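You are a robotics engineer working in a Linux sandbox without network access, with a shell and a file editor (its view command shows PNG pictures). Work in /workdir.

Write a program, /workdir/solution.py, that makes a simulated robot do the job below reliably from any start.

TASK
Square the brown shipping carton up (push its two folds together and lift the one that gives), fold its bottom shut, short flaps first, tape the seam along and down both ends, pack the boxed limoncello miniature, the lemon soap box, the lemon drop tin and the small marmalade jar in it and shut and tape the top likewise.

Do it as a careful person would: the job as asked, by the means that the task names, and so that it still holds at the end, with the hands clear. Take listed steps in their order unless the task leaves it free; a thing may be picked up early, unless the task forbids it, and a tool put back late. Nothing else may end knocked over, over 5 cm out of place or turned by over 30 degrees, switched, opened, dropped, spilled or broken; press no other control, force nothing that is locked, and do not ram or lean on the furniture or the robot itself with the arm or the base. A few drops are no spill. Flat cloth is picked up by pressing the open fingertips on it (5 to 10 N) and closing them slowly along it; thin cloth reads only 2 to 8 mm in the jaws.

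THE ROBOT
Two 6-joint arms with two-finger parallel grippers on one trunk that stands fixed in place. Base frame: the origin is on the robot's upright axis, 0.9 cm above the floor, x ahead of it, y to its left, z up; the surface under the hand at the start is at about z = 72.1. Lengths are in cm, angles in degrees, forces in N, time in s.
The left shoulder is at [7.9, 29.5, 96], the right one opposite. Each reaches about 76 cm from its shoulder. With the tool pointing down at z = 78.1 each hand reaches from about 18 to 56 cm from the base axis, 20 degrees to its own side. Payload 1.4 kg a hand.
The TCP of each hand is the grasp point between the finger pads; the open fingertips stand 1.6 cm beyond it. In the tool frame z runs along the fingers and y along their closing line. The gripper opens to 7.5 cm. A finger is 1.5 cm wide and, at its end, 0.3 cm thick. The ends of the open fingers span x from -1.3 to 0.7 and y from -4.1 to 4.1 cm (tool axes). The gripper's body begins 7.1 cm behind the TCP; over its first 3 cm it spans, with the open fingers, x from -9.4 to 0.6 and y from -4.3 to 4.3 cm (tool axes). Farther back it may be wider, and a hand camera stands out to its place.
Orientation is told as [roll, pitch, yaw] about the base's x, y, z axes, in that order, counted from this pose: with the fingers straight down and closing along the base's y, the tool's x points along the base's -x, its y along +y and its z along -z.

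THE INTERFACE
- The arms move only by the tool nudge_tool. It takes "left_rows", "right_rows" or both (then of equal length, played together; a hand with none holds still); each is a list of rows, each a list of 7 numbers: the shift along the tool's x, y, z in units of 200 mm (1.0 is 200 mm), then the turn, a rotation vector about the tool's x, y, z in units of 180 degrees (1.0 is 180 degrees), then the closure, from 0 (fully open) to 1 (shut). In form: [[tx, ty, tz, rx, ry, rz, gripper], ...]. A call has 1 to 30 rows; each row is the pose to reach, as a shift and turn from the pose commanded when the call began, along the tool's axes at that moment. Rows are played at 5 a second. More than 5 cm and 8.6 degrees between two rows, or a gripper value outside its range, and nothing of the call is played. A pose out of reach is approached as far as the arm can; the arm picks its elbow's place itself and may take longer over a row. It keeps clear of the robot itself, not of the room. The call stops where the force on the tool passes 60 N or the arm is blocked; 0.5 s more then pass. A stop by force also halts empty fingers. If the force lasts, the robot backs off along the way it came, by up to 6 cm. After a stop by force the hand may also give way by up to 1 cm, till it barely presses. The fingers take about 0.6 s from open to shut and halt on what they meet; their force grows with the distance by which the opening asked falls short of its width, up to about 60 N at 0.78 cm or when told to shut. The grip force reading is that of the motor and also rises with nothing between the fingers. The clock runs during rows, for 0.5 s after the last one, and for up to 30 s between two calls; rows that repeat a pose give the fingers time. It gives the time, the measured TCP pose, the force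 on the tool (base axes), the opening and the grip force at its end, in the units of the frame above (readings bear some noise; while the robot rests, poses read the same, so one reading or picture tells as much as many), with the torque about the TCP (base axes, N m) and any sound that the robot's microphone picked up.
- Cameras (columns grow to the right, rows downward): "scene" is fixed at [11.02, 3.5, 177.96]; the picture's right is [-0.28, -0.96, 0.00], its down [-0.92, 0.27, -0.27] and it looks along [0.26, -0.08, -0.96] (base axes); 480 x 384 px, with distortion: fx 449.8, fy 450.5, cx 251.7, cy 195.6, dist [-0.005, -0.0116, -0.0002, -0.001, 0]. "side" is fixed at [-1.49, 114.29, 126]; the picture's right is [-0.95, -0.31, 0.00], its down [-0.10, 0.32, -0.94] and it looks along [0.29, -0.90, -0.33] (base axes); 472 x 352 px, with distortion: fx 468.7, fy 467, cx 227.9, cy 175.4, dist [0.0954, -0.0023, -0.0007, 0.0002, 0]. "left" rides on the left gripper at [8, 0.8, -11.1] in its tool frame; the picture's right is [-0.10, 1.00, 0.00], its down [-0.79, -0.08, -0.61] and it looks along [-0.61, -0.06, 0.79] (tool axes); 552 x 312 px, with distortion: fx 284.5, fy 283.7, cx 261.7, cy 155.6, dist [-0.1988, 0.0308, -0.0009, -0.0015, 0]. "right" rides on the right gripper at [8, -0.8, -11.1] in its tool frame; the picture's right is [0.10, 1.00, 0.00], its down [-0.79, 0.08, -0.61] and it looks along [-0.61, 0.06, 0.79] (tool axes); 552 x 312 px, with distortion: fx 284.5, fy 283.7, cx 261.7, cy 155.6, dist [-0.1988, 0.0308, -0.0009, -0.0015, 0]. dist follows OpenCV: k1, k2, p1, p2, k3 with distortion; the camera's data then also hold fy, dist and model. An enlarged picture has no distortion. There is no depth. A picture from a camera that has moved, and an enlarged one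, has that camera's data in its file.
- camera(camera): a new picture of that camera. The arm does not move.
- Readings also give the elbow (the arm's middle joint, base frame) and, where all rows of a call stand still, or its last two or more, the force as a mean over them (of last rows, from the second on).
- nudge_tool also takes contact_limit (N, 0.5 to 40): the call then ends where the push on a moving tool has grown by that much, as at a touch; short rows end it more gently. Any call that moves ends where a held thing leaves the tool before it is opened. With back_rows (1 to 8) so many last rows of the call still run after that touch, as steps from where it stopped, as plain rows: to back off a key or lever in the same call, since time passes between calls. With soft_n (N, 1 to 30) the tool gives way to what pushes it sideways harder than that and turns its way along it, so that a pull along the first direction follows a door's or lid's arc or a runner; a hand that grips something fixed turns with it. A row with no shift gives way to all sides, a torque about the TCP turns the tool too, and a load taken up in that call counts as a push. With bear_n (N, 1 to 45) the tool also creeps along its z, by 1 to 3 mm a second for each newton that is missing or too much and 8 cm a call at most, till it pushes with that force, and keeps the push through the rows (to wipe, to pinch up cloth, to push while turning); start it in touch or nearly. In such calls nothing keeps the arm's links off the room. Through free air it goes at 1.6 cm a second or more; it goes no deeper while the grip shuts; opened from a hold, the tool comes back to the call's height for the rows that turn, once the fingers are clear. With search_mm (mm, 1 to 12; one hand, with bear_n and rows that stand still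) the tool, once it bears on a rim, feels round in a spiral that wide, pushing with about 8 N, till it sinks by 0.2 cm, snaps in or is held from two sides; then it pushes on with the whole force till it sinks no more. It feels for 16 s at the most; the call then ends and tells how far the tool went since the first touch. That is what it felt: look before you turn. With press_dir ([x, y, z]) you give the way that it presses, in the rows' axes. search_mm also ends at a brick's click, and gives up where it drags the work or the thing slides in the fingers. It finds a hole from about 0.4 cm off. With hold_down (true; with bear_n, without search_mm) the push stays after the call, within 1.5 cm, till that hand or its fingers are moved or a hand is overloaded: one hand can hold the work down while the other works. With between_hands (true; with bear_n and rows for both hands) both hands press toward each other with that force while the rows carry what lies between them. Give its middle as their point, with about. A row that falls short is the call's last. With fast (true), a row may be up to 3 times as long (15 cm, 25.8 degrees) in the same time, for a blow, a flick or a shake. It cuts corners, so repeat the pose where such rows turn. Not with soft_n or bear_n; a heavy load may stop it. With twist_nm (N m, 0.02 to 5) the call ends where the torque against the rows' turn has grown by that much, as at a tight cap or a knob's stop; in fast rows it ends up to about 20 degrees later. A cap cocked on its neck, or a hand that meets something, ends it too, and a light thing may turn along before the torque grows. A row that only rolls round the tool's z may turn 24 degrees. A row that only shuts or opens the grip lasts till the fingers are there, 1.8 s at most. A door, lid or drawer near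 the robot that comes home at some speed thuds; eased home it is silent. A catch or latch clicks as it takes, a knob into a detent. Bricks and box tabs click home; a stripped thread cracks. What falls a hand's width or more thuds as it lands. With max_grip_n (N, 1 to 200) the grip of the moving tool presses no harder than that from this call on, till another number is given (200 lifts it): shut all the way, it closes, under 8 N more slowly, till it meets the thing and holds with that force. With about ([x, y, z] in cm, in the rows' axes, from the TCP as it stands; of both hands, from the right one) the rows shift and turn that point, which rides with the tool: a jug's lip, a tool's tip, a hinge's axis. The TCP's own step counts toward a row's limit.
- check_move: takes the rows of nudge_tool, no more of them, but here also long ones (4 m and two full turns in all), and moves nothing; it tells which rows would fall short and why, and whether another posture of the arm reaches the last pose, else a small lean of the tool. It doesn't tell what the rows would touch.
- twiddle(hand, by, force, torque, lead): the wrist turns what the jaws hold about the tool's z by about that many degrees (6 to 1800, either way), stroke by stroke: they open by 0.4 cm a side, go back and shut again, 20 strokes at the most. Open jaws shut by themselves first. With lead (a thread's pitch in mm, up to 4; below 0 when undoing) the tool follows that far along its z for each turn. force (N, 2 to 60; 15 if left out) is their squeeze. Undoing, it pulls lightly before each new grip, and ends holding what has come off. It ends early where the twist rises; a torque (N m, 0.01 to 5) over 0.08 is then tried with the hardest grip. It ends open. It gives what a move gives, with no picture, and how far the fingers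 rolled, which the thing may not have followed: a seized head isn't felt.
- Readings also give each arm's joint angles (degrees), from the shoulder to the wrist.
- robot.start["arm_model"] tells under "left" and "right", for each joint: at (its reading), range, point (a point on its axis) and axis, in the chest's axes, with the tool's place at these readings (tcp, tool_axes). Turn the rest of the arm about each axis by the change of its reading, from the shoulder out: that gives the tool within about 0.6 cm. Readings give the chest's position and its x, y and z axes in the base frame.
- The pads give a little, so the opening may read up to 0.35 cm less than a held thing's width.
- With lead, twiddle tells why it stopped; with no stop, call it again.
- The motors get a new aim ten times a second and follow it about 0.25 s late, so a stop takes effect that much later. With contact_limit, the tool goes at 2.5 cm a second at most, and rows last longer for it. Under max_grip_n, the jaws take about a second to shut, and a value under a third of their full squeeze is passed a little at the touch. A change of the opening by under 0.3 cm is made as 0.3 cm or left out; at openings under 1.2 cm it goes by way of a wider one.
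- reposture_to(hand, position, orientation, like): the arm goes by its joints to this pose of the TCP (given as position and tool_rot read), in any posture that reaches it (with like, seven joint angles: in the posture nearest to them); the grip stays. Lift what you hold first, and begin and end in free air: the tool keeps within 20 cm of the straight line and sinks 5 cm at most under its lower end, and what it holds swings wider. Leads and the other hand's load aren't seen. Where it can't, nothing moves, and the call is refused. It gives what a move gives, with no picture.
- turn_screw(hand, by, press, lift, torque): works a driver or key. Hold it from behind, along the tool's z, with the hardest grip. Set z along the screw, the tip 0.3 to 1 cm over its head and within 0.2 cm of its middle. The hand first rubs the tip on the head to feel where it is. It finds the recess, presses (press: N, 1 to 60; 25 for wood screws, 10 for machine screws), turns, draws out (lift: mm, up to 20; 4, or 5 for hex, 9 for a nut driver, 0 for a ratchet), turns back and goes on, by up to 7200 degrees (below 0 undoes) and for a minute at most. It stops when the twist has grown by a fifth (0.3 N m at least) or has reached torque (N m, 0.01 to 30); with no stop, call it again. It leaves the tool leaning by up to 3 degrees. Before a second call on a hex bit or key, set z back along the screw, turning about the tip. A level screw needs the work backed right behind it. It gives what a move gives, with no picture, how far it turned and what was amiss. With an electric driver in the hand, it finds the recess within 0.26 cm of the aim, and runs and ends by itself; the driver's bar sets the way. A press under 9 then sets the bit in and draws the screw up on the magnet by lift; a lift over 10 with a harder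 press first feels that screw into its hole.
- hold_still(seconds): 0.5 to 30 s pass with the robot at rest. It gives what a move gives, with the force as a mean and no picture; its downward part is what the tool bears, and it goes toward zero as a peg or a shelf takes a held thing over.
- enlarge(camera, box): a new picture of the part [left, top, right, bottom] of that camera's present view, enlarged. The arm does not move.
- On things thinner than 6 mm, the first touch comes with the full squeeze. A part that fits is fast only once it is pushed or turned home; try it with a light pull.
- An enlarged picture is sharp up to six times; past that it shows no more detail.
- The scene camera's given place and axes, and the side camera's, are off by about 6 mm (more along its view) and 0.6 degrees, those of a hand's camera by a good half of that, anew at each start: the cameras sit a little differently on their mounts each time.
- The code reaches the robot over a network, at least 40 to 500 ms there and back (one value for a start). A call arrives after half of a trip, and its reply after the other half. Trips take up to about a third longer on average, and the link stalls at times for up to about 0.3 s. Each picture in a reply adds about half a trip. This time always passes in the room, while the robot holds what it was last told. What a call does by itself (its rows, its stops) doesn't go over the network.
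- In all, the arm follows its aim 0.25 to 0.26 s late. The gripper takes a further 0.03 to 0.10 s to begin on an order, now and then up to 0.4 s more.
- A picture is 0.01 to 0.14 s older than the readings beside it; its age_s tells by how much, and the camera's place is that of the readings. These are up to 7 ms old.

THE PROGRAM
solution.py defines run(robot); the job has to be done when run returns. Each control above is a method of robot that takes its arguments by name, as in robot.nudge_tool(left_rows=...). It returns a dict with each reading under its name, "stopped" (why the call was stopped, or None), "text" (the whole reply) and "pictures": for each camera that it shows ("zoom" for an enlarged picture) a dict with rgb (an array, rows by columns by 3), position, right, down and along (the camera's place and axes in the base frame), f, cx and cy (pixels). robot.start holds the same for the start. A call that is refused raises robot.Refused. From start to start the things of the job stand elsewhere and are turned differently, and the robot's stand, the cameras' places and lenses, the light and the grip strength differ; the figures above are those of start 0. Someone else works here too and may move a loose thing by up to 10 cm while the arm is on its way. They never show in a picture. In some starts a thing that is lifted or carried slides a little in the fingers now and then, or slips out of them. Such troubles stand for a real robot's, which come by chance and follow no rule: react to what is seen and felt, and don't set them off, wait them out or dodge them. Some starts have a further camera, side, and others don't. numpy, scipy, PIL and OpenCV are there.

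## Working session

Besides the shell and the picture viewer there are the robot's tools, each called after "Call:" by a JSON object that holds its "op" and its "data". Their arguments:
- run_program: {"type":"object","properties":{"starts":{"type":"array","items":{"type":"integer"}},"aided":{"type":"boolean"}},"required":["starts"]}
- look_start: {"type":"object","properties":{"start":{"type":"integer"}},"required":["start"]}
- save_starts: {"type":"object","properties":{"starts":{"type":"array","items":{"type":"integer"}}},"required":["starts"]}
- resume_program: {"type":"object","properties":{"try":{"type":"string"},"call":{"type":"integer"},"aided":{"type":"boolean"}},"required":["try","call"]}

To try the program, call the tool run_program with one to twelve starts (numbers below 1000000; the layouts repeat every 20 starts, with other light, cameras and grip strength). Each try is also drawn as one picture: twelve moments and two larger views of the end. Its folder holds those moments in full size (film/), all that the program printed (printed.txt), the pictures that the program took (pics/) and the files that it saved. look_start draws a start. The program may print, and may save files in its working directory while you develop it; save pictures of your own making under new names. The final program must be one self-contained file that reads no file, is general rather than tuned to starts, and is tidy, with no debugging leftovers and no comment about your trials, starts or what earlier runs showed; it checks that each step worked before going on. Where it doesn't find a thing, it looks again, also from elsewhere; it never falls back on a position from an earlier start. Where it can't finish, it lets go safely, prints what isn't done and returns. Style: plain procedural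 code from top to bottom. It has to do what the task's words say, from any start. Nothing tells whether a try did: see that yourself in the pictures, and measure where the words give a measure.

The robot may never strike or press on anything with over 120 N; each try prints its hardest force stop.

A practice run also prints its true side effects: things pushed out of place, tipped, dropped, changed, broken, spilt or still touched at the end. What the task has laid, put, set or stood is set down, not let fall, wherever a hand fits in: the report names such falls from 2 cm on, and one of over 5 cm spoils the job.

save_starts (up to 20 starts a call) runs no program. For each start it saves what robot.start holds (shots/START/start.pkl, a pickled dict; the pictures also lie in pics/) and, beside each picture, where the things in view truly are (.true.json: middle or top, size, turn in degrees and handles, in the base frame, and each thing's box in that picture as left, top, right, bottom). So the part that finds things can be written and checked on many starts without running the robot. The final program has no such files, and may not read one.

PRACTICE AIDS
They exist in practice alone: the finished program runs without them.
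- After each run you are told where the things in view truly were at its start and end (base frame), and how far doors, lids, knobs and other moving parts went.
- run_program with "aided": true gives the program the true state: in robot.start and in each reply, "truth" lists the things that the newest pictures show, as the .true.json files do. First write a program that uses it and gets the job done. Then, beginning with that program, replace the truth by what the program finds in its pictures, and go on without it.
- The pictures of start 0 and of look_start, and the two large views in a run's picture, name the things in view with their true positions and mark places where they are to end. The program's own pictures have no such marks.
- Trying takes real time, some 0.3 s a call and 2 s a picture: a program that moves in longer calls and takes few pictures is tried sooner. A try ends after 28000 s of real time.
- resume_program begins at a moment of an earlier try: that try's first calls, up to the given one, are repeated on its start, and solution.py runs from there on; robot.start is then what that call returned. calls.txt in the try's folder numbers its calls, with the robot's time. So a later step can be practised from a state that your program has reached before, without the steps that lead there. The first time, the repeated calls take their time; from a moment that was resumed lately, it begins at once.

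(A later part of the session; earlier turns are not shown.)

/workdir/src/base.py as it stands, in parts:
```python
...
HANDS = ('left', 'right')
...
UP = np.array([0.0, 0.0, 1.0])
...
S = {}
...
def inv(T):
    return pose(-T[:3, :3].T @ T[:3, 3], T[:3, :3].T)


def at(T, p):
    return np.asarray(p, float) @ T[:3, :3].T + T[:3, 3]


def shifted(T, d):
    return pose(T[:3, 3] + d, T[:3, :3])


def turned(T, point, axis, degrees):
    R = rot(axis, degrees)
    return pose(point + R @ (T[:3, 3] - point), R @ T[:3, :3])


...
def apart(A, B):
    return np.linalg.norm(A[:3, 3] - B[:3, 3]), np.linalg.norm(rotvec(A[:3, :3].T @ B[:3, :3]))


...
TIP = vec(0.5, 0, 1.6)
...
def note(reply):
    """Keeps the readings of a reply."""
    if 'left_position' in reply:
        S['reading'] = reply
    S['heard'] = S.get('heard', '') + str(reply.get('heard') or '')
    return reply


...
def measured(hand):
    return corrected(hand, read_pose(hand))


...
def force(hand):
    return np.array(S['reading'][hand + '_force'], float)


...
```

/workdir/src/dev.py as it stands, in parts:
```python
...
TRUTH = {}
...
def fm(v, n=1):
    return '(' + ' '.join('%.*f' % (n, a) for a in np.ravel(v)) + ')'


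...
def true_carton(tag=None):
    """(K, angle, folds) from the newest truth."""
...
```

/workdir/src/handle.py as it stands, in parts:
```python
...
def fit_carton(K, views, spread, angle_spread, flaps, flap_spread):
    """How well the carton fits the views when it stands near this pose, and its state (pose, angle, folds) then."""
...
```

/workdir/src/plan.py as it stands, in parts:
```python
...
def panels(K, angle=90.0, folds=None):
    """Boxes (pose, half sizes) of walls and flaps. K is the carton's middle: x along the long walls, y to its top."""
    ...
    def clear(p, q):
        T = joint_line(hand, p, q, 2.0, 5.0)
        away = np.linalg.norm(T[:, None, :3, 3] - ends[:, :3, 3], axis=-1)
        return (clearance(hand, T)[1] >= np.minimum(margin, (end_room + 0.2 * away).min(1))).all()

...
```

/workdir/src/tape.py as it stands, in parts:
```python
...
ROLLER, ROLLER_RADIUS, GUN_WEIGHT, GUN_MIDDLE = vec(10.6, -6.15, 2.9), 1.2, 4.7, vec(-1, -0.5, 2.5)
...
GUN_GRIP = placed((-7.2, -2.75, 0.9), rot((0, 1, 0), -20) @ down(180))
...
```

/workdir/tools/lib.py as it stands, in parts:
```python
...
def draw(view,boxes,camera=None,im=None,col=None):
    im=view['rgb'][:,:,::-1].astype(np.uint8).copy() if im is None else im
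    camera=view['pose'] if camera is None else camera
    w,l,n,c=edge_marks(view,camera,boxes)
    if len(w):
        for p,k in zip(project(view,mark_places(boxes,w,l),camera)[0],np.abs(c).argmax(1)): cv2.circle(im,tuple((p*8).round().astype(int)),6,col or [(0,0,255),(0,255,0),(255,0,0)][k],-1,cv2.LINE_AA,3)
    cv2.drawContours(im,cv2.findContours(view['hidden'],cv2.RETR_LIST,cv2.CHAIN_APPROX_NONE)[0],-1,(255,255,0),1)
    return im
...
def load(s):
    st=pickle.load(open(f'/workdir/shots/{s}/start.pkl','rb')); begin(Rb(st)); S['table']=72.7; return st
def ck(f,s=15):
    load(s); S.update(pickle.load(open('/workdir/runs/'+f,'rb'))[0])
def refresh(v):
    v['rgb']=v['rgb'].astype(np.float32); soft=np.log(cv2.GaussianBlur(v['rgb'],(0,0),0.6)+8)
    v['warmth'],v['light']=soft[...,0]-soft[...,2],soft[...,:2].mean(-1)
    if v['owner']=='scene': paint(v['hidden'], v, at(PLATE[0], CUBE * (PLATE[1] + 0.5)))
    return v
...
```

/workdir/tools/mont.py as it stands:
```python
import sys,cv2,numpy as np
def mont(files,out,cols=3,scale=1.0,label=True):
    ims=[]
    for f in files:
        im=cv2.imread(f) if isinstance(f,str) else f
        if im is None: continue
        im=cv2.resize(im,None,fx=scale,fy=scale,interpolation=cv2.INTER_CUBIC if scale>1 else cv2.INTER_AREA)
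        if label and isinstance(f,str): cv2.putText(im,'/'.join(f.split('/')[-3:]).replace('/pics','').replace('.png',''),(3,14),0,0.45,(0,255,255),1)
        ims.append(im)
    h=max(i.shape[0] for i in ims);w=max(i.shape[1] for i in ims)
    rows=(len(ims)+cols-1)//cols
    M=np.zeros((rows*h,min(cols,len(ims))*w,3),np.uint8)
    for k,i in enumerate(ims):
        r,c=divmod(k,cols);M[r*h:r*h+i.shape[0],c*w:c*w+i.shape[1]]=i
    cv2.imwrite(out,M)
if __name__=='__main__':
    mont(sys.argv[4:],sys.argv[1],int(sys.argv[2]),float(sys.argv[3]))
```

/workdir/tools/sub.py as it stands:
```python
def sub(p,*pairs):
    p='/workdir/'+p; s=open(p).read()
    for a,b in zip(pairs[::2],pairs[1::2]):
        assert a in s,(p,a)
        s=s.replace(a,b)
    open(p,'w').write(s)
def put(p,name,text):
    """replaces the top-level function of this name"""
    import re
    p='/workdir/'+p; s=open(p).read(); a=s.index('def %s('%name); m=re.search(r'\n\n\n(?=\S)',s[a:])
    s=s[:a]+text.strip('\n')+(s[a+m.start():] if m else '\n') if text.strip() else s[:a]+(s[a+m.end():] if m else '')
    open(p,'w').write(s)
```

Call:
{"op": "run_program", "data": {"starts": [4,17], "aided": true}}

```text
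start 4: the program ran to its end; ended at 302 s after 115 calls; force stops 0; side effects: none; picture: runs/079_start4/film.png
truly, at the start (base frame, cm): brown shipping carton middle [44.4, -10.2, 73.2], turned -69.0 degrees; boxed limoncello miniature middle [47.5, 25.9, 75.8], turned 169.0 degrees; brown shipping carton inside top [40.2, -11.8, 80.9], turned -69.0 degrees; lemon soap box middle [49.3, 33.6, 75.4], turned 169.0 degrees; lemon drop tin middle [49.8, 15.3, 75.4], turned 166.0 degrees; small marmalade jar middle [40.5, 17.5, 75.8], turned 166.0 degrees; order board middle [47.0, 24.1, 73.4], turned 166.0 degrees; brown shipping carton left bottom flap middle [35.2, -10.0, 73.8], turned to 0.0 degrees (shut 90.0, open 0.0); brown shipping carton front bottom flap middle [36.1, -13.4, 73.2], turned to 0.0 degrees (shut 90.0, open 0.0); brown shipping carton left wall middle [43.1, -6.9, 73.8], turned to 2.0 degrees (shut 90.0, open 0.0); brown shipping carton back bottom flap middle [41.6, -27.4, 74.1], turned to 0.0 degrees (shut 90.0, open 0.0); brown shipping carton left top flap middle [51.0, -3.8, 73.8], turned to 0.0 degrees (shut 90.0, open 0.0); brown shipping carton back wall middle [49.9, -24.1, 74.1], turned to 178.0 degrees (shut 90.0, open 0.0); brown shipping carton front top flap middle [52.6, -6.9, 73.2], turned to 0.0 degrees (shut 90.0, open 0.0); brown shipping carton back top flap middle [58.1, -20.9, 74.1], turned to 0.0 degrees (shut 90.0, open 0.0)
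truly, at the end (base frame, cm): brown shipping carton middle [49.0, -14.1, 73.2], turned -107.0 degrees; boxed limoncello miniature middle [47.5, 25.9, 75.8], turned 169.0 degrees; brown shipping carton inside top [44.8, -12.8, 80.9], turned -107.0 degrees; lemon soap box middle [49.3, 33.6, 75.4], turned 169.0 degrees; lemon drop tin middle [49.8, 15.3, 75.4], turned 166.0 degrees; small marmalade jar middle [40.5, 17.5, 75.8], turned 166.0 degrees
truly, parts that move: brown shipping carton left bottom flap turns from 90 (shut) to 0 (open) degrees: 0 at the start, 0 to 0.4 on the way, 0.4 at the end; brown shipping carton front bottom flap turns from 90 (shut) to 0 (open) degrees: 0 at the start, 0 to 0 on the way, 0 at the end; brown shipping carton left wall turns from 90 (shut) to 0 (open) degrees: 2 at the start, 2 to 2 on the way, 2 at the end; brown shipping carton back bottom flap turns from 90 (shut) to 0 (open) degrees: 0 at the start, 0 to 0 on the way, 0 at the end; brown shipping carton left top flap turns from 90 (shut) to 0 (open) degrees: 0 at the start, 0 to 0 on the way, 0 at the end; brown shipping carton back wall turns from 90 (shut) to 0 (open) degrees: 178 at the start, 178 to 178 on the way, 178 at the end; brown shipping carton front top flap turns from 90 (shut) to 0 (open) degrees: 0 at the start, 0 to 0 on the way, 0 at the end; brown shipping carton back top flap turns from 90 (shut) to 0 (open) degrees: 0 at the start, 0 to 0.5 on the way, 0.5 at the end
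   seek jar scene 0.52 (50.4 33.4 73.8) -76 0.0
   seek jar scene 0.52 (50.4 33.4 73.8) -76 0.0
   seek jar left 0.40 (50.9 34.0 73.8) -70 0.0
   seek tin scene 0.39 (49.2 15.6 73.8) -110 0.0
   seek tin scene 0.39 (49.1 15.6 73.8) -110 0.0
   seek tin left 0.27 (50.6 34.5 73.8) -94 0.0
   squaring place (46 -16 -116) 7.8 room 3.7; now (43 -10 -68) -6.3
   squaring place (46 -16 -116) 7.8 room 3.7; now (48 -14 -107) 7.2
   calibrated on 19 of 19 tips 4 cost 40 table 72.63
   calibrated on 19 of 19 tips 4 cost 38 table 72.64
   seek jar scene 0.52 (52.3 31.9 73.5) -73 0.0
   seek jar scene 0.52 (52.2 31.8 73.5) -73 0.0
   seek jar left 0.48 (47.7 33.2 73.5) 167 0.0
   seek jar left 0.38 (43.5 57.3 73.5) -1 4.0
   seek jar left 0.52 (47.7 33.6 73.5) 37 0.0
   seek jar right 0.54 (47.4 32.9 73.5) 34 0.0
   seek jar right 0.47 (51.3 31.6 73.5) -124 0.0
   seek jar right 0.53 (47.7 33.0 73.5) 40 0.0
FAILED Failed('the jar is not to be seen') seek:957 < survey:1018 < get_ready:1889

start 17: the program ran to its end; ended at 1192 s after 502 calls; force stops 0; side effects: none; picture: runs/079_start17/film.png
truly, at the start (base frame, cm): boxed limoncello miniature middle [29.3, 21.7, 74.9], turned -64.0 degrees; brown shipping carton inside top [33.3, -11.3, 79.9], turned 14.0 degrees; lemon soap box middle [22.0, 18.5, 74.4], turned -64.0 degrees; lemon drop tin middle [36.4, 30.0, 74.4], turned -67.0 degrees; small marmalade jar middle [40.2, 21.2, 74.9], turned -67.0 degrees; brown shipping carton left wall middle [28.8, -7.8, 72.9], turned to 2.0 degrees (shut 90.0, open 0.0); brown shipping carton left bottom flap middle [30.9, -16.1, 72.9], turned to 0.0 degrees (shut 90.0, open 0.0); order board middle [31.0, 22.4, 72.5], turned -67.0 degrees; brown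 shipping carton front bottom flap middle [34.4, -15.6, 72.3], turned to 0.0 degrees (shut 90.0, open 0.0); brown shipping carton left top flap middle [26.7, 0.4, 72.9], turned to 0.0 degrees (shut 90.0, open 0.0); brown shipping carton front top flap middle [30.0, 1.6, 72.3], turned to 0.0 degrees (shut 90.0, open 0.0); brown shipping carton back wall middle [46.8, -3.3, 73.2], turned to 178.0 degrees (shut 90.0, open 0.0); brown shipping carton back bottom flap middle [49.0, -11.9, 73.2], turned to 0.0 degrees (shut 90.0, open 0.0); brown shipping carton back top flap middle [44.6, 5.4, 73.2], turned to 0.0 degrees (shut 90.0, open 0.0); brown shipping carton right top flap middle [48.1, 5.8, 72.5], turned to -0.0 degrees (shut 90.0, open 0.0); lemon print tea towel middle [70.2, 33.9, 73.9], its own corners [[78.8, 37.6, 72.2], [64.3, 44.0, 72.2], [67.4, 18.9, 72.2], [84.1, 35.5, 72.2]], 31% lying open
truly, at the end (base frame, cm): 
truly, parts that move: brown shipping carton left wall turns from 90 (shut) to 0 (open) degrees: 2 at the start, 2 to 135 on the way, 88.6 at the end; brown shipping carton left bottom flap turns from 90 (shut) to 0 (open) degrees: 0 at the start, -0.2 to 154.2 on the way, 89.8 at the end; brown shipping carton front bottom flap turns from 90 (shut) to 0 (open) degrees: 0 at the start, -0.8 to 90.3 on the way, 90.1 at the end; brown shipping carton left top flap turns from 90 (shut) to 0 (open) degrees: 0 at the start, -40.5 to 1.5 on the way, -17.5 at the end; brown shipping carton front top flap turns from 90 (shut) to 0 (open) degrees: 0 at the start, -7.2 to 13.2 on the way, 0.2 at the end; brown shipping carton back wall turns from 90 (shut) to 0 (open) degrees: 178 at the start, 45 to 178 on the way, 91.4 at the end; brown shipping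 carton back bottom flap turns from 90 (shut) to 0 (open) degrees: 0 at the start, -4.7 to 90.3 on the way, 90.2 at the end; brown shipping carton back top flap turns from 90 (shut) to 0 (open) degrees: 0 at the start, 0 to 18.4 on the way, 3.2 at the end
=6 fb=33 lb=86 rb=85 OFF 2.2 2
[273] pair: (47 -14 -54) a88 (42 41) sh0.61 WIDE | a88 bb=40 bt=6 fb=43 OFF 2.2 2
CHECKPOINT 3 call 274 clock 666.8
   gun move [ 0.  0. 40.] room 14.1
   close gun 0.50 (-0.7 -0.5) 14
   close gun 0.69 (-0.3 -0.3) 0
   gun grip 2.18
   [304] heard: snap, rip
   [336] heard: snap
   tape [5, 11, 3] True 26
[346] tape_end: (47 -14 -54) a88 (89 91) sh0.59 WIDE | a89 bb=90 bt=6 fb=90 OFF 2.2 2
CHECKPOINT 4 call 347 clock 845.2
[359] lay_carton: (49 -13 -54) a88  sh0.63 | a40 bt=6 OFF 4.9 2
[374] carry l 1.2 2-9 to (49 -13 -39): (50 -13 -38) a89  sh0.50 WIDE | a89 bt=6 OFF 2.3 2
[391] pair: (50 -12 -36) a89 (-20 -22) sh0.45 WIDE | a89 bt=6 lt=-18 rt=-23 OFF 2.3 2
[407] carry l 2.2 0-9 to (43 -24 -80): (44 -24 -79) a89  sh0.51 WIDE | a89 bt=6 OFF 2.3 2
[408] pack_thing: (45 -24 -79) a89  sh0.49 WIDE | a89 bt=6 OFF 2.2 2
   limoncello right take 1.1 put 0.0 pitch -12
   limoncello left take 1.9 put 2.0 pitch 12
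   limoncello right take 1.3 put 1.9 pitch -18
   close limoncello 0.82 (0.2 0.5) 0
   grip 3.81 at l (-0.74 0.03 0.82)(-0 -0 -0) gap 3.81 at l (-0.81 0.16 0.98)(-4 2 -0)
[426] pack_thing: (44 -24 -79) a89  sh0.51 WIDE | a89 bt=6 OFF 2.3 2
   limoncello right take 2.0 put 0.1 pitch 6
   close limoncello 0.69 (0.2 0.4) 0
   grip 3.77 at r (-0.75 -0.07 0.69)(1 0 1) gap 3.77 at r (-0.64 0.22 1.63)(-1 0 1)
   true limoncello (48.9 -18.0 72.4) in carton (-4.6 -5.0 -5.4) tilt 3 age 0
[449] pack_thing: (45 -24 -79) a89  sh0.51 WIDE | a89 bt=6 OFF 2.2 1
   soap box right take -0.4 put -1.8 pitch -30
   soap box left take 1.6 put 1.8 pitch 30
   soap box right take -0.1 put 1.6 pitch -24
   close soap box 0.79 (0.4 0.4) 0
   grip 5.24 at l (-1.16 0.01 0.71)(-0 -2 0) gap 5.24 at l (-1.03 0.09 0.86)(-2 1 1)
[467] pack_thing: (45 -24 -79) a89  sh0.50 WIDE | a89 bt=6 OFF 2.2 2
   soap box right take 1.9 put 0.4 pitch 18
   close soap box 0.74 (-0.1 0.3) 0
   grip 5.24 at r (-0.80 0.14 0.86)(0 1 4) gap 5.24 at r (-0.88 -0.13 1.04)(-2 -0 4)
   true soap box (42.5 -16.4 72.8) in carton (-7.4 -4.6 0.8) tilt 0 age 0
[490] pack_thing: (44 -24 -79) a89  sh0.50 WIDE | a89 bt=3 OFF 2.2 2
   jar right take 0.8 put 0.6 pitch 0
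   close jar 0.78 (0.5 0.5) 0
   grip 5.61 at r (-0.08 0.79 2.67)(2 3 2)    [501] heard: thud | stopped in row 9 (right hand): the held thing left the tool; the commanded pose is now the measured one
FAILED Slipped('a thing slipped out of the fingers') play:300 < travel:455 < transfer:1840 < pack_thing:1857 < pack_goods:1879
```

```bash
cd /workdir; head -c 3500 runs/079_start17/printed.txt | cut -c1-170; cat tools/lg.py; ls runs/079_start4/pics | head -20
```

```text
   squaring place (44 -4 -110) 6.4 room 2.4; now (32 -7 15) -450.7
   squaring place (44 -4 -110) 6.4 room 2.4; now (37 -6 -62) -11.5
   squaring place (44 -4 -110) 6.4 room 2.4; now (45 -6 -110) 4.4
   calibrated on 17 of 19 tips 4 cost 88 table 72.11
   calibrated on 19 of 19 tips 4 cost 102 table 72.13
CHECKPOINT 1 call 86 clock 218.7
   squaring place (44 -8 -110) 6.8 room 2.8; now (45 -8 -113) 4.3
   squaring place (44 -8 -110) 6.8 room 2.8; now (45 -8 -110) 6.3
[118] push_folds: (43 -14 -109) a32  sh0.77 | a32  OFF 2.1 2
[128] overbend: (45 -8 -109) a85  sh0.74 WIDE | a84  OFF 2.2 2
[137] overbend: (45 -8 -109) a89  sh0.60 WIDE | a89  OFF 2.1 2
CHECKPOINT 2 call 138 clock 388.3
[152] carry r 1.2 2-9 to (45 -8 -124): (49 -9 -119) a82  sh0.61 WIDE | a82  OFF 2.4 2
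[168] carry r 1.8 0-9 to (44 -15 -53): (45 -14 -58) a86  sh0.64 | a87  OFF 2.2 2
[185] bend: (45 -14 -58) a87 (27 31) sh0.68 | a87 lb=28 rb=28 OFF 2.2 2
[206] pair: (45 -14 -58) a87 (61 64) sh0.64 | a87 lb=60 rb=61 OFF 2.1 2
   [209] stopped in row 4 (right hand): the held thing left the tool; the commanded pose is now the measured one
[214] crease r 2.0/2.1: (44 -13 -61) a87  sh0.59 WIDE | a87 lb=121 OFF 2.2 2
[221] crease r 2.1/2.1: (45 -14 -58) a87  sh0.60 | a87 lb=86 rb=83 OFF 2.2 2
[238] bend: (45 -15 -58) a88 (19 23) sh0.61 | a90 bb=22 fb=20 lb=86 rb=83 OFF 2.1 2
[256] pair: (47 -14 -55) a88 (32 32) sh0.61 | a90 bb=30 bt=6 fb=33 lb=86 rb=85 OFF 2.2 2
[273] pair: (47 -14 -54) a88 (42 41) sh0.61 WIDE | a88 bb=40 bt=6 fb=43 OFF 2.2 2
CHECKPOINT 3 call 274 clock 666.8
   gun move [ 0.  0. 40.] room 14.1
   close gun 0.50 (-0.7 -0.5) 14
   close gun 0.69 (-0.3 -0.3) 0
   gun grip 2.18
   [304] heard: snap, rip
   [336] heard: snap
   tape [5, 11, 3] True 26
[346] tape_end: (47 -14 -54) a88 (89 91) sh0.59 WIDE | a89 bb=90 bt=6 fb=90 OFF 2.2 2
CHECKPOINT 4 call 347 clock 845.2
[359] lay_carton: (49 -13 -54) a88  sh0.63 | a40 bt=6 OFF 4.9 2
[374] carry l 1.2 2-9 to (49 -13 -39): (50 -13 -38) a89  sh0.50 WIDE | a89 bt=6 OFF 2.3 2
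[391] pair: (50 -12 -36) a89 (-20 -22) sh0.45 WIDE | a89 bt=6 lt=-18 rt=-23 OFF 2.3 2
[407] carry l 2.2 0-9 to (43 -24 -80): (44 -24 -79) a89  sh0.51 WIDE | a89 bt=6 OFF 2.3 2
[408] pack_thing: (45 -24 -79) a89  sh0.49 WIDE | a89 bt=6 OFF 2.2 2
   limoncello right take 1.1 put 0.0 pitch -12
   limoncello left take 1.9 put 2.0 pitch 12
   limoncello right take 1.3 put 1.9 pitch -18
   close limoncello 0.82 (0.2 0.5) 0
   grip 3.81 at l (-0.74 0.03 0.82)(-0 -0 -0) gap 3.81 at l (-0.81 0.16 0.98)(-4 2 -0)
[426] pack_thing: (44 -24 -79) a89  sh0.51 WIDE | a89 bt=6 OFF 2.3 2
   limoncello right take 2.0 put 0.1 pitch 6
   close limoncello 0.69 (0.2 0.4) 0
   grip 3.77 at r (-0.75 -0.07 0.69)(1 0 1) gap 3.77 at r (-0.64 0.22 1.63)(-1 0 1)
   true limoncello (48.9 -18.0 72.4) in carton (-4.6 -5.0 -5.4) tilt 3 age 0
[449] pack_thing: (45 -24 -79) a89  sh0.51 WIDE | a89 bt=6 OFF 2.2 1
   soap box right take -0.4 put -1.8 pitch -30
   soap box left take 1.6 put 1.8 pitch 30
   soap box right take -0.1 put 1.6 pitch -24
   close soap box 0.79 (0.4 0.4) 0
   grip 5.24 at l (-1.16 0.01 0.71)(-0 -2 0) gap 5.24 at l (-1.03 0.09 0.86)(-2 1 1)
[467] pack_thing: (45 -24 -79) a89  sh0.50 WIDE | a89 bt=6 OFF 2.2 2
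   soap box right take 1.9 put 0.4 pitch 18
   close soap box 0.74 (-0.1 0.3) 0
   grip 5.24 at r (-0.80 0.14 0.86)(0 1 4) gap 5.24 at r (-0.88 -0.13 1.04)(-2 -0 4)
   true soap box (42.5 -16.4 72.8) in carton (-7.4 -4.6 0.8) tilt 0 age 0
[490] pack_thing: (44
"""lg.py RUN CK FROM TO: tips (measured, aim, force) in the carton frame of a checkpoint"""
exec(open('/workdir/tools/lib.py').read())
import glob
d=glob.glob('/workdir/runs/%s_*'%sys.argv[1])[0]
ck(sys.argv[2] if '/' in sys.argv[2] else d.split('/')[-1]+'/ck_%s.pkl'%sys.argv[2]); K=S['carton']
for n,r,a in pickle.load(open(d+'/log.pkl','rb')):
  if int(sys.argv[3])<=n<=int(sys.argv[4]):
    note(r); print(n,' | '.join(fm(at(inv(K)@measured(h),TIP))+fm(at(inv(K)@a[h],TIP))+fm(force(h)@K[:3,:3],0) for h in HANDS))
000_left.json
000_left.png
000_right.json
000_right.png
000_scene.json
000_scene.png
000_side.json
000_side.png
004_scene.json
004_scene.png
005_zoom.json
005_zoom.png
006_zoom.json
006_zoom.png
007_scene.json
007_scene.png
008_zoom.json
008_zoom.png
010_zoom.json
010_zoom.png
```

View /workdir/runs/079_start17/film.png

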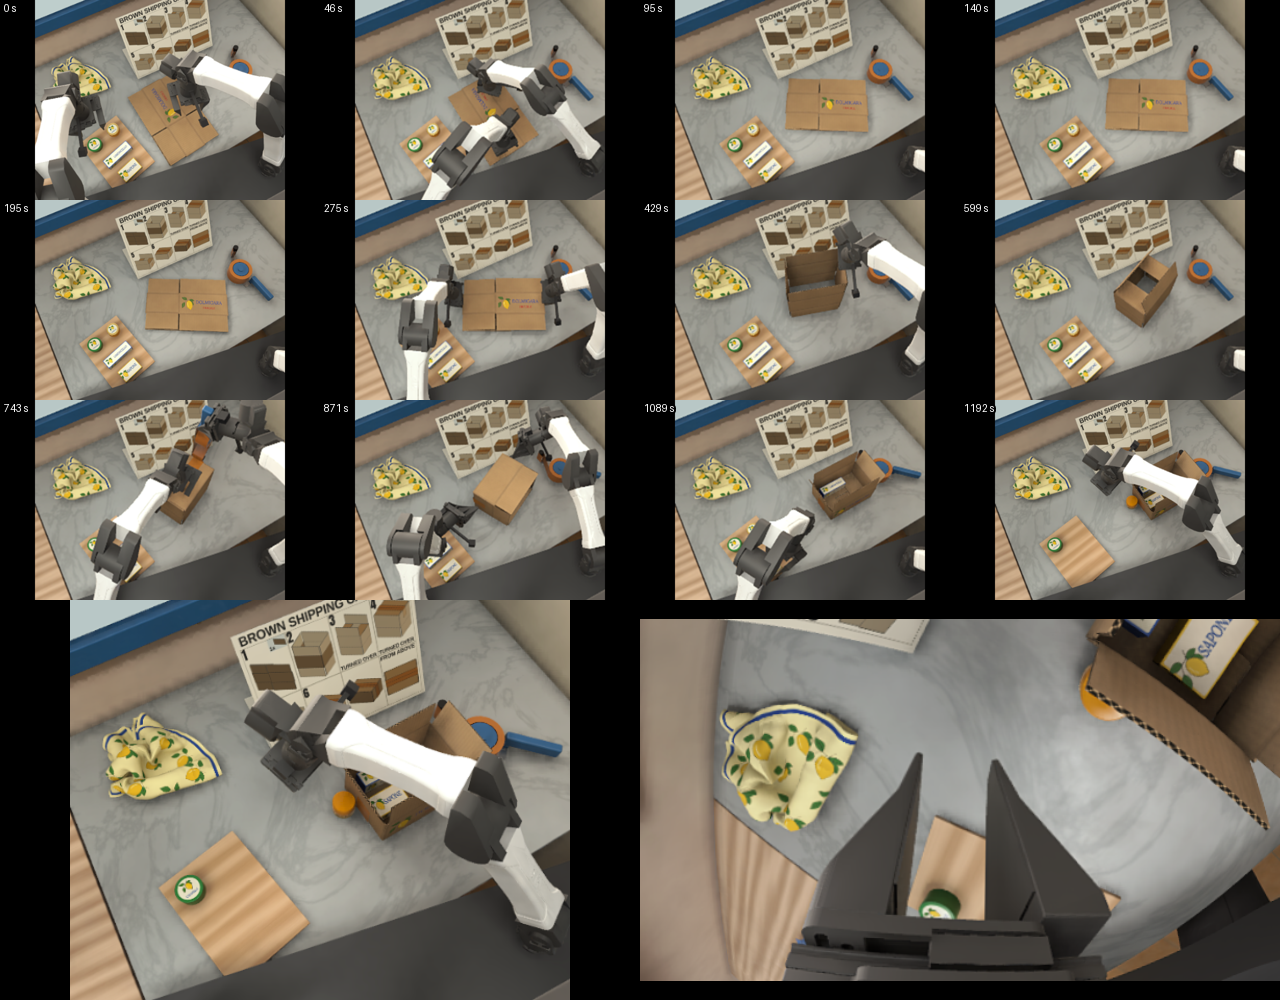

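```bash
cd /workdir && ls -l --time-style=full-iso runs/079_start4/printed.txt runs/079_start17/{printed.txt,ck_1.pkl,ck_2.pkl,ck_3.pkl,ck_4.pkl} | awk '{print $7,$9}'; python3 - <<'E'
exec(open('/workdir/tools/lib.py').read())
ck('079_start17/ck_3.pkl'); K=S['carton']; print(S['offsets'],S['table']); print(true_carton('t')[0][:3,3]-K[:3,3])
for n,r,a in pickle.load(open('runs/079_start17/log.pkl','rb')):
  if 296<=n<=338:
    note(r); G=inv(K)@measured('right')@inv(GUN_GRIP)
    print(n,fm(at(G,ROLLER)),'p%.0f'%math.degrees(math.atan2(G[0,0],G[1,0])),fm(force('right')@K[:3,:3],0),fm(at(inv(K)@measured('left'),TIP)),r.get('heard') or '')
ims=[cv2.resize(cv2.imread('runs/079_start4/pics/'+f),(640,512)) for f in ('007_scene.png','008_zoom.png')]
cv2.imwrite('view/a.png',np.hstack(ims))
E
```

```text
08:27:24.619120705 runs/079_start17/ck_1.pkl
08:29:39.196177862 runs/079_start17/ck_2.pkl
08:33:16.139418901 runs/079_start17/ck_3.pkl
08:36:50.131312240 runs/079_start17/ck_4.pkl
08:42:17.376556136 runs/079_start17/printed.txt
08:28:44.786140145 runs/079_start4/printed.txt
{'left': array([ 2.33, -1.72,  0.73, -5.38, -1.41, -0.21]), 'right': array([-2.67, -1.49,  0.51,  2.33,  2.39,  3.17])} 72.1323806692469Traceback (most recent call last):
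  File "<stdin>", line 2, in <module>
TypeError: 'NoneType' object is not subscriptable
```

View /workdir/view/a.png

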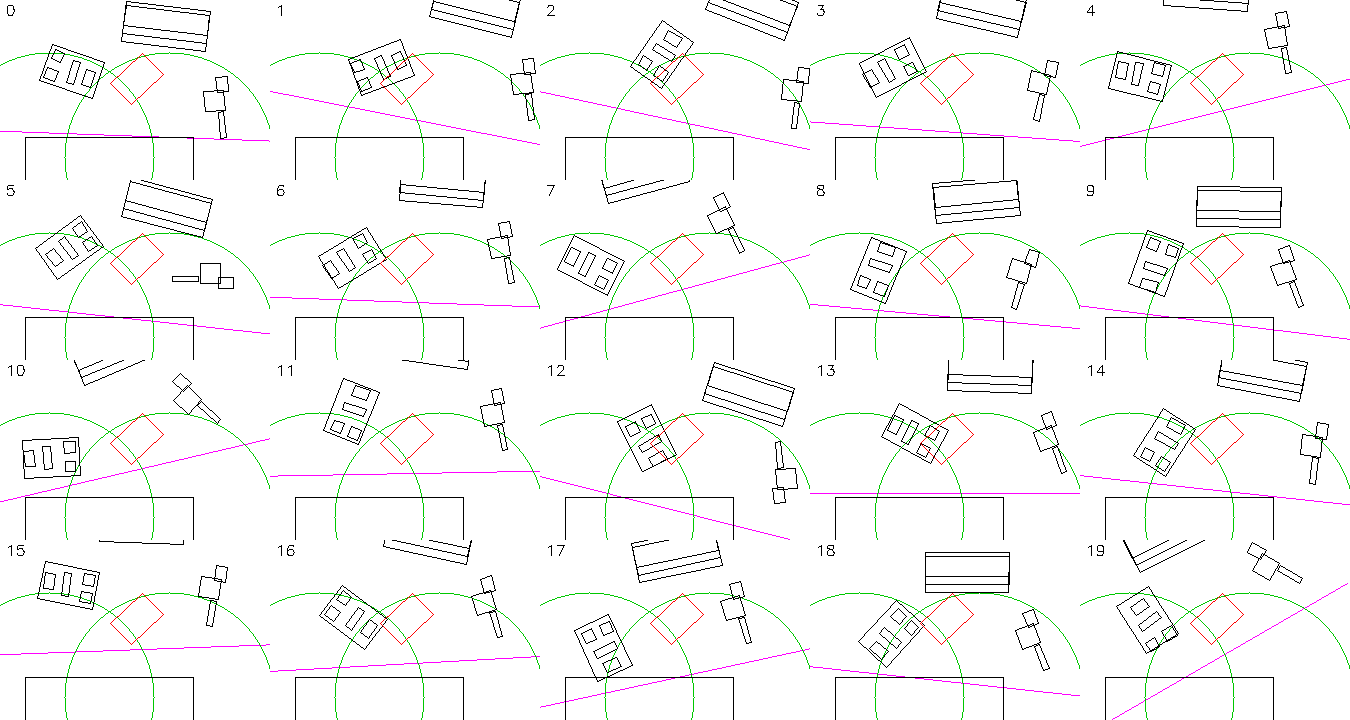

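```bash
cd /workdir && python3 - <<'E'
exec(open('tools/sub.py').read())
sub('tools/lib.py',"    load(s); S.update(pickle.load(open('/workdir/runs/'+f,'rb'))[0])","    load(s); c=pickle.load(open('/workdir/runs/'+f,'rb')); S.update(c[0]); TRUTH.clear(); TRUTH.update(c[1])")
E
cat > tools/tl.py <<'E'
"""tl.py run/ck.pkl FROM TO: the roller's way in the carton's frame"""
exec(open('/workdir/tools/lib.py').read())
ck(sys.argv[1]); K=S['carton']; up=np.sign(K[2,1])
if TRUTH: print('truth-seen',true_carton()[0][:3,3]-K[:3,3])
for n,r,a in pickle.load(open('/workdir/runs/%s/log.pkl'%(sys.argv[4] if len(sys.argv)>4 else sys.argv[1].split('/')[0]),'rb')):
  if int(sys.argv[2])<=n<=int(sys.argv[3]):
    note(r); G=inv(K)@measured('right')@inv(GUN_GRIP); f=lambda p:p*(-1,up,1)-(0,5.2,0)
    print(n,fm(f(at(G,ROLLER))),'p%.0f'%math.degrees(math.atan2(G[0,0],-up*G[1,0])),fm(force('right')@K[:3,:3]*(-1,up,1),0),'L',fm(f(at(inv(K)@measured('left'),TIP))),r.get('heard') or '')
E
python3 tools/tl.py 079_start17/ck_3.pkl 298 310; python3 - <<'E'
import cv2,numpy as np
ims=[cv2.resize(cv2.imread('/workdir/runs/079_start4/pics/'+f),(640,512)) for f in ('007_scene.png','008_zoom.png')]
cv2.imwrite('/workdir/view/a.png',np.hstack(ims))
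E
```

```text
truth-seen [0.26 2.21 0.02]
298 (-12.9 -5.7 0.3) p13 (-1 -3 2) L (3.9 -1.3 0.2) 
299 (-12.2 -5.7 0.3) p13 (-8 -5 0) L (3.9 -1.3 0.2) rip
300 (-12.2 -5.2 -0.1) p12 (-7 -7 -3) L (3.9 -1.3 0.2) 
301 (-12.2 -3.9 -0.3) p12 (-7 -5 0) L (3.9 -1.3 0.2) rip
302 (-12.2 -2.4 -0.4) p12 (-7 -6 -1) L (3.9 -1.3 0.2) rip
303 (-11.3 0.2 0.9) p11 (-5 -3 -1) L (3.9 -1.3 0.2) rip
304 (-12.9 0.1 0.7) p14 (-0 -2 1) L (3.9 -1.3 0.2) snap, rip
305 (-12.0 1.9 0.5) p14 (-2 -2 3) L (3.9 -1.3 0.2) 
306 (-10.8 1.3 0.5) p15 (-2 -3 2) L (3.9 -1.3 0.2) 
307 (-10.3 0.4 -0.4) p14 (-1 1 0) L (3.9 -1.3 0.2) 
308 (-10.0 0.4 -0.4) p16 (-1 4 1) L (3.9 -1.3 0.2) 
309 (-8.6 0.4 -0.2) p17 (-2 3 1) L (3.9 -1.3 0.2) rip
310 (-7.1 0.4 -0.1) p18 (-2 3 1) L (3.9 -1.3 0.2) rip
```

View /workdir/view/a.png

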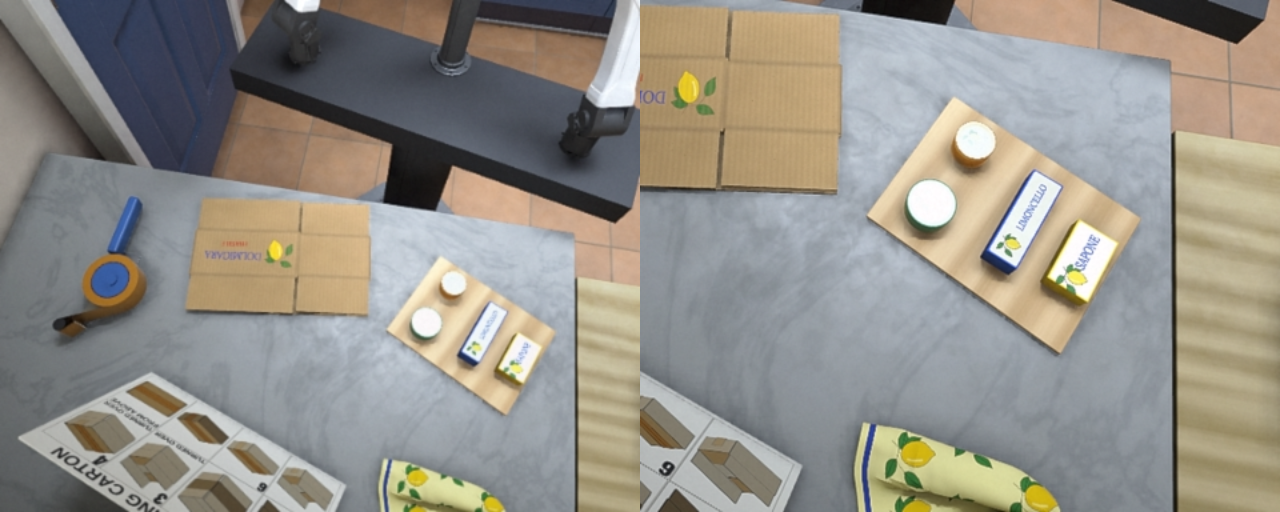

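```bash
cd /workdir && cat > tools/lg.py <<'E'
"""lg.py RUN FROM TO: tips (measured, aim, force) in the carton frame of the last sight before FROM"""
exec(open('/workdir/tools/lib.py').read())
import glob
d=glob.glob('/workdir/runs/%s*'%sys.argv[1])[0]; a0,b0=int(sys.argv[2]),int(sys.argv[3])
f=[f for f in sorted(glob.glob(d+'/sight_*.pkl')) if int(f[-8:-4])>a0][0]
load(15); S.update(pickle.load(open(f,'rb'))[2]); K=S['carton']
for n,r,a in pickle.load(open(d+'/log.pkl','rb')):
  if a0<=n<=b0:
    note(r); print(n,' | '.join(fm(at(inv(K)@measured(h),TIP))+fm(at(inv(K)@a[h],TIP))+fm(force(h)@K[:3,:3],0) for h in HANDS))
    if n==b0: print([fm((inv(K)@measured(h))[:3,[0,2]].T,2) for h in HANDS])
E
python3 tools/lg.py 079_start17 240 252
```

```text
240 (0.2 -10.5 8.2)(0.3 -10.4 8.0)(-2 0 -0) | (-0.2 -10.1 -8.4)(-0.3 -10.2 -8.4)(-0 0 -2)
241 (0.2 -10.4 6.9)(0.3 -10.8 6.8)(5 -0 3) | (-0.2 -10.5 -7.3)(-0.3 -10.8 -7.3)(-1 1 -3)
242 (0.3 -10.8 6.3)(0.3 -11.1 6.0)(6 -1 3) | (-0.2 -10.8 -6.7)(-0.4 -11.0 -6.5)(0 2 -3)
243 (0.4 -10.7 6.0)(0.2 -10.8 5.1)(2 -1 2) | (-0.4 -10.7 -6.2)(-0.4 -10.8 -5.6)(2 -2 1)
244 (0.4 -10.6 5.8)(0.0 -10.2 4.0)(-3 -0 1) | (-0.4 -10.4 -5.8)(-0.2 -10.4 -4.6)(1 -3 0)
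245 (0.3 -10.4 5.5)(-0.1 -9.4 2.5)(-5 -1 1) | (-0.6 -10.0 -5.6)(-0.1 -10.0 -3.3)(-2 -1 -7)
246 (0.3 -9.9 4.5)(-0.3 -8.4 0.8)(2 -2 6) | (-0.5 -9.6 -4.9)(0.2 -9.6 -1.6)(-1 0 -7)
247 (0.3 -9.2 3.8)(-0.5 -7.4 -0.4)(-2 -2 6) | (-0.5 -9.0 -4.1)(0.4 -9.1 -0.1)(-1 -4 -7)
248 (0.3 -8.4 3.3)(-0.6 -6.5 -1.4)(-3 -1 5) | (-0.4 -8.3 -3.4)(0.6 -8.7 1.0)(2 -5 -2)
249 (0.6 -8.1 2.3)(-0.7 -5.7 -2.0)(0 -3 7) | (-0.4 -7.7 -2.6)(0.7 -8.2 1.7)(1 -4 -9)
250 (0.7 -8.3 1.4)(-1.1 -4.6 -1.6)(2 -6 5) | (-0.2 -7.8 -1.5)(0.8 -7.5 1.7)(2 -6 -5)
251 (0.8 -8.1 1.7)(-1.7 -2.7 -0.5)(-5 -7 3) | (-0.1 -7.6 -1.3)(0.7 -5.9 0.6)(-1 -9 -6)
252 (0.8 -7.9 2.6)(-2.4 -0.3 0.4)(-4 -10 1) | (-0.0 -7.3 -0.6)(0.6 -3.9 -0.8)(1 -13 -2)
['(0.05 -0.13 -0.99 0.78 0.63 -0.04)', '(-0.33 0.30 -0.90 -0.27 0.88 0.39)']
```

```bash
cd /workdir && cat >> tools/lib.py <<'E'
import glob
def sight(f):
    load(15); V,args,s,T,n=pickle.load(open(f,'rb')); S.update(s); TRUTH.clear(); TRUTH.update(T); S['robot'].n=n
    return [refresh(v) for v in V],args
E
cat > /tmp/si.py <<'E'
exec(open('/workdir/tools/lib.py').read())
ims=[]
for f in sorted(glob.glob('/workdir/runs/079_start17/sight_*'))[0:18:2]:
    V,(poses,spread,asp,flaps)=sight(f); dice=np.random.default_rng(0); r=[]; t=time.time()
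    for wide in (0,0.3,0.5,0.7,0.8,0.9,1,1):
        K=poses[0]; K = shifted(turned(K, K[:3, 3], UP, 35 * wide * dice.normal()), 7 * wide * dice.normal(size=3))
        r.append(fit_carton(K, V, spread + 2 * wide, asp + 8 * wide, flaps, 15))
    b=max(r,key=lambda x:x[0])
    print(f[-8:-4],'%.1fs'%((time.time()-t)/8),' '.join('%.2f%s'%(s,'' if apart(st[0],b[1][0])[0]<0.7 else '!') for s,st in r))
    ims.append(draw(V[0],list(panels(*b[1]).values()))[60:-40,100:-100])
cv2.imwrite('/workdir/view/a.png',np.vstack([np.hstack([cv2.resize(i,(440,400)) for i in ims[k:k+3]]) for k in (0,3,6)]))
E
python3 /tmp/si.py
```

```text
0118 0.2s 0.77 0.77 0.77 0.18! 0.76 0.11! 0.78 0.77
0137 0.2s 0.59 0.59 0.60 0.08! 0.60 0.28! 0.08! 0.61
0168 0.2s 0.64 0.64 0.65 0.11! 0.64 0.17! 0.13! 0.21!
0206 0.2s 0.64 0.64 0.68 0.08! 0.66 0.61 0.05! 0.16!
0221 0.2s 0.60 0.60 0.61 0.17! 0.61 0.60 0.61 0.61
0256 0.2s 0.61 0.61 0.59 0.04! 0.60 0.22! 0.18! 0.21!
0346 0.2s 0.51 0.53 0.17! 0.06! 0.60 0.14! 0.20! 0.12!
0374 0.2s 0.47 0.50 0.48 0.09! 0.50 0.16! 0.07! 0.09!
0407 0.2s 0.46 0.46 0.50 0.08! 0.48 0.47 0.13! 0.12!
```

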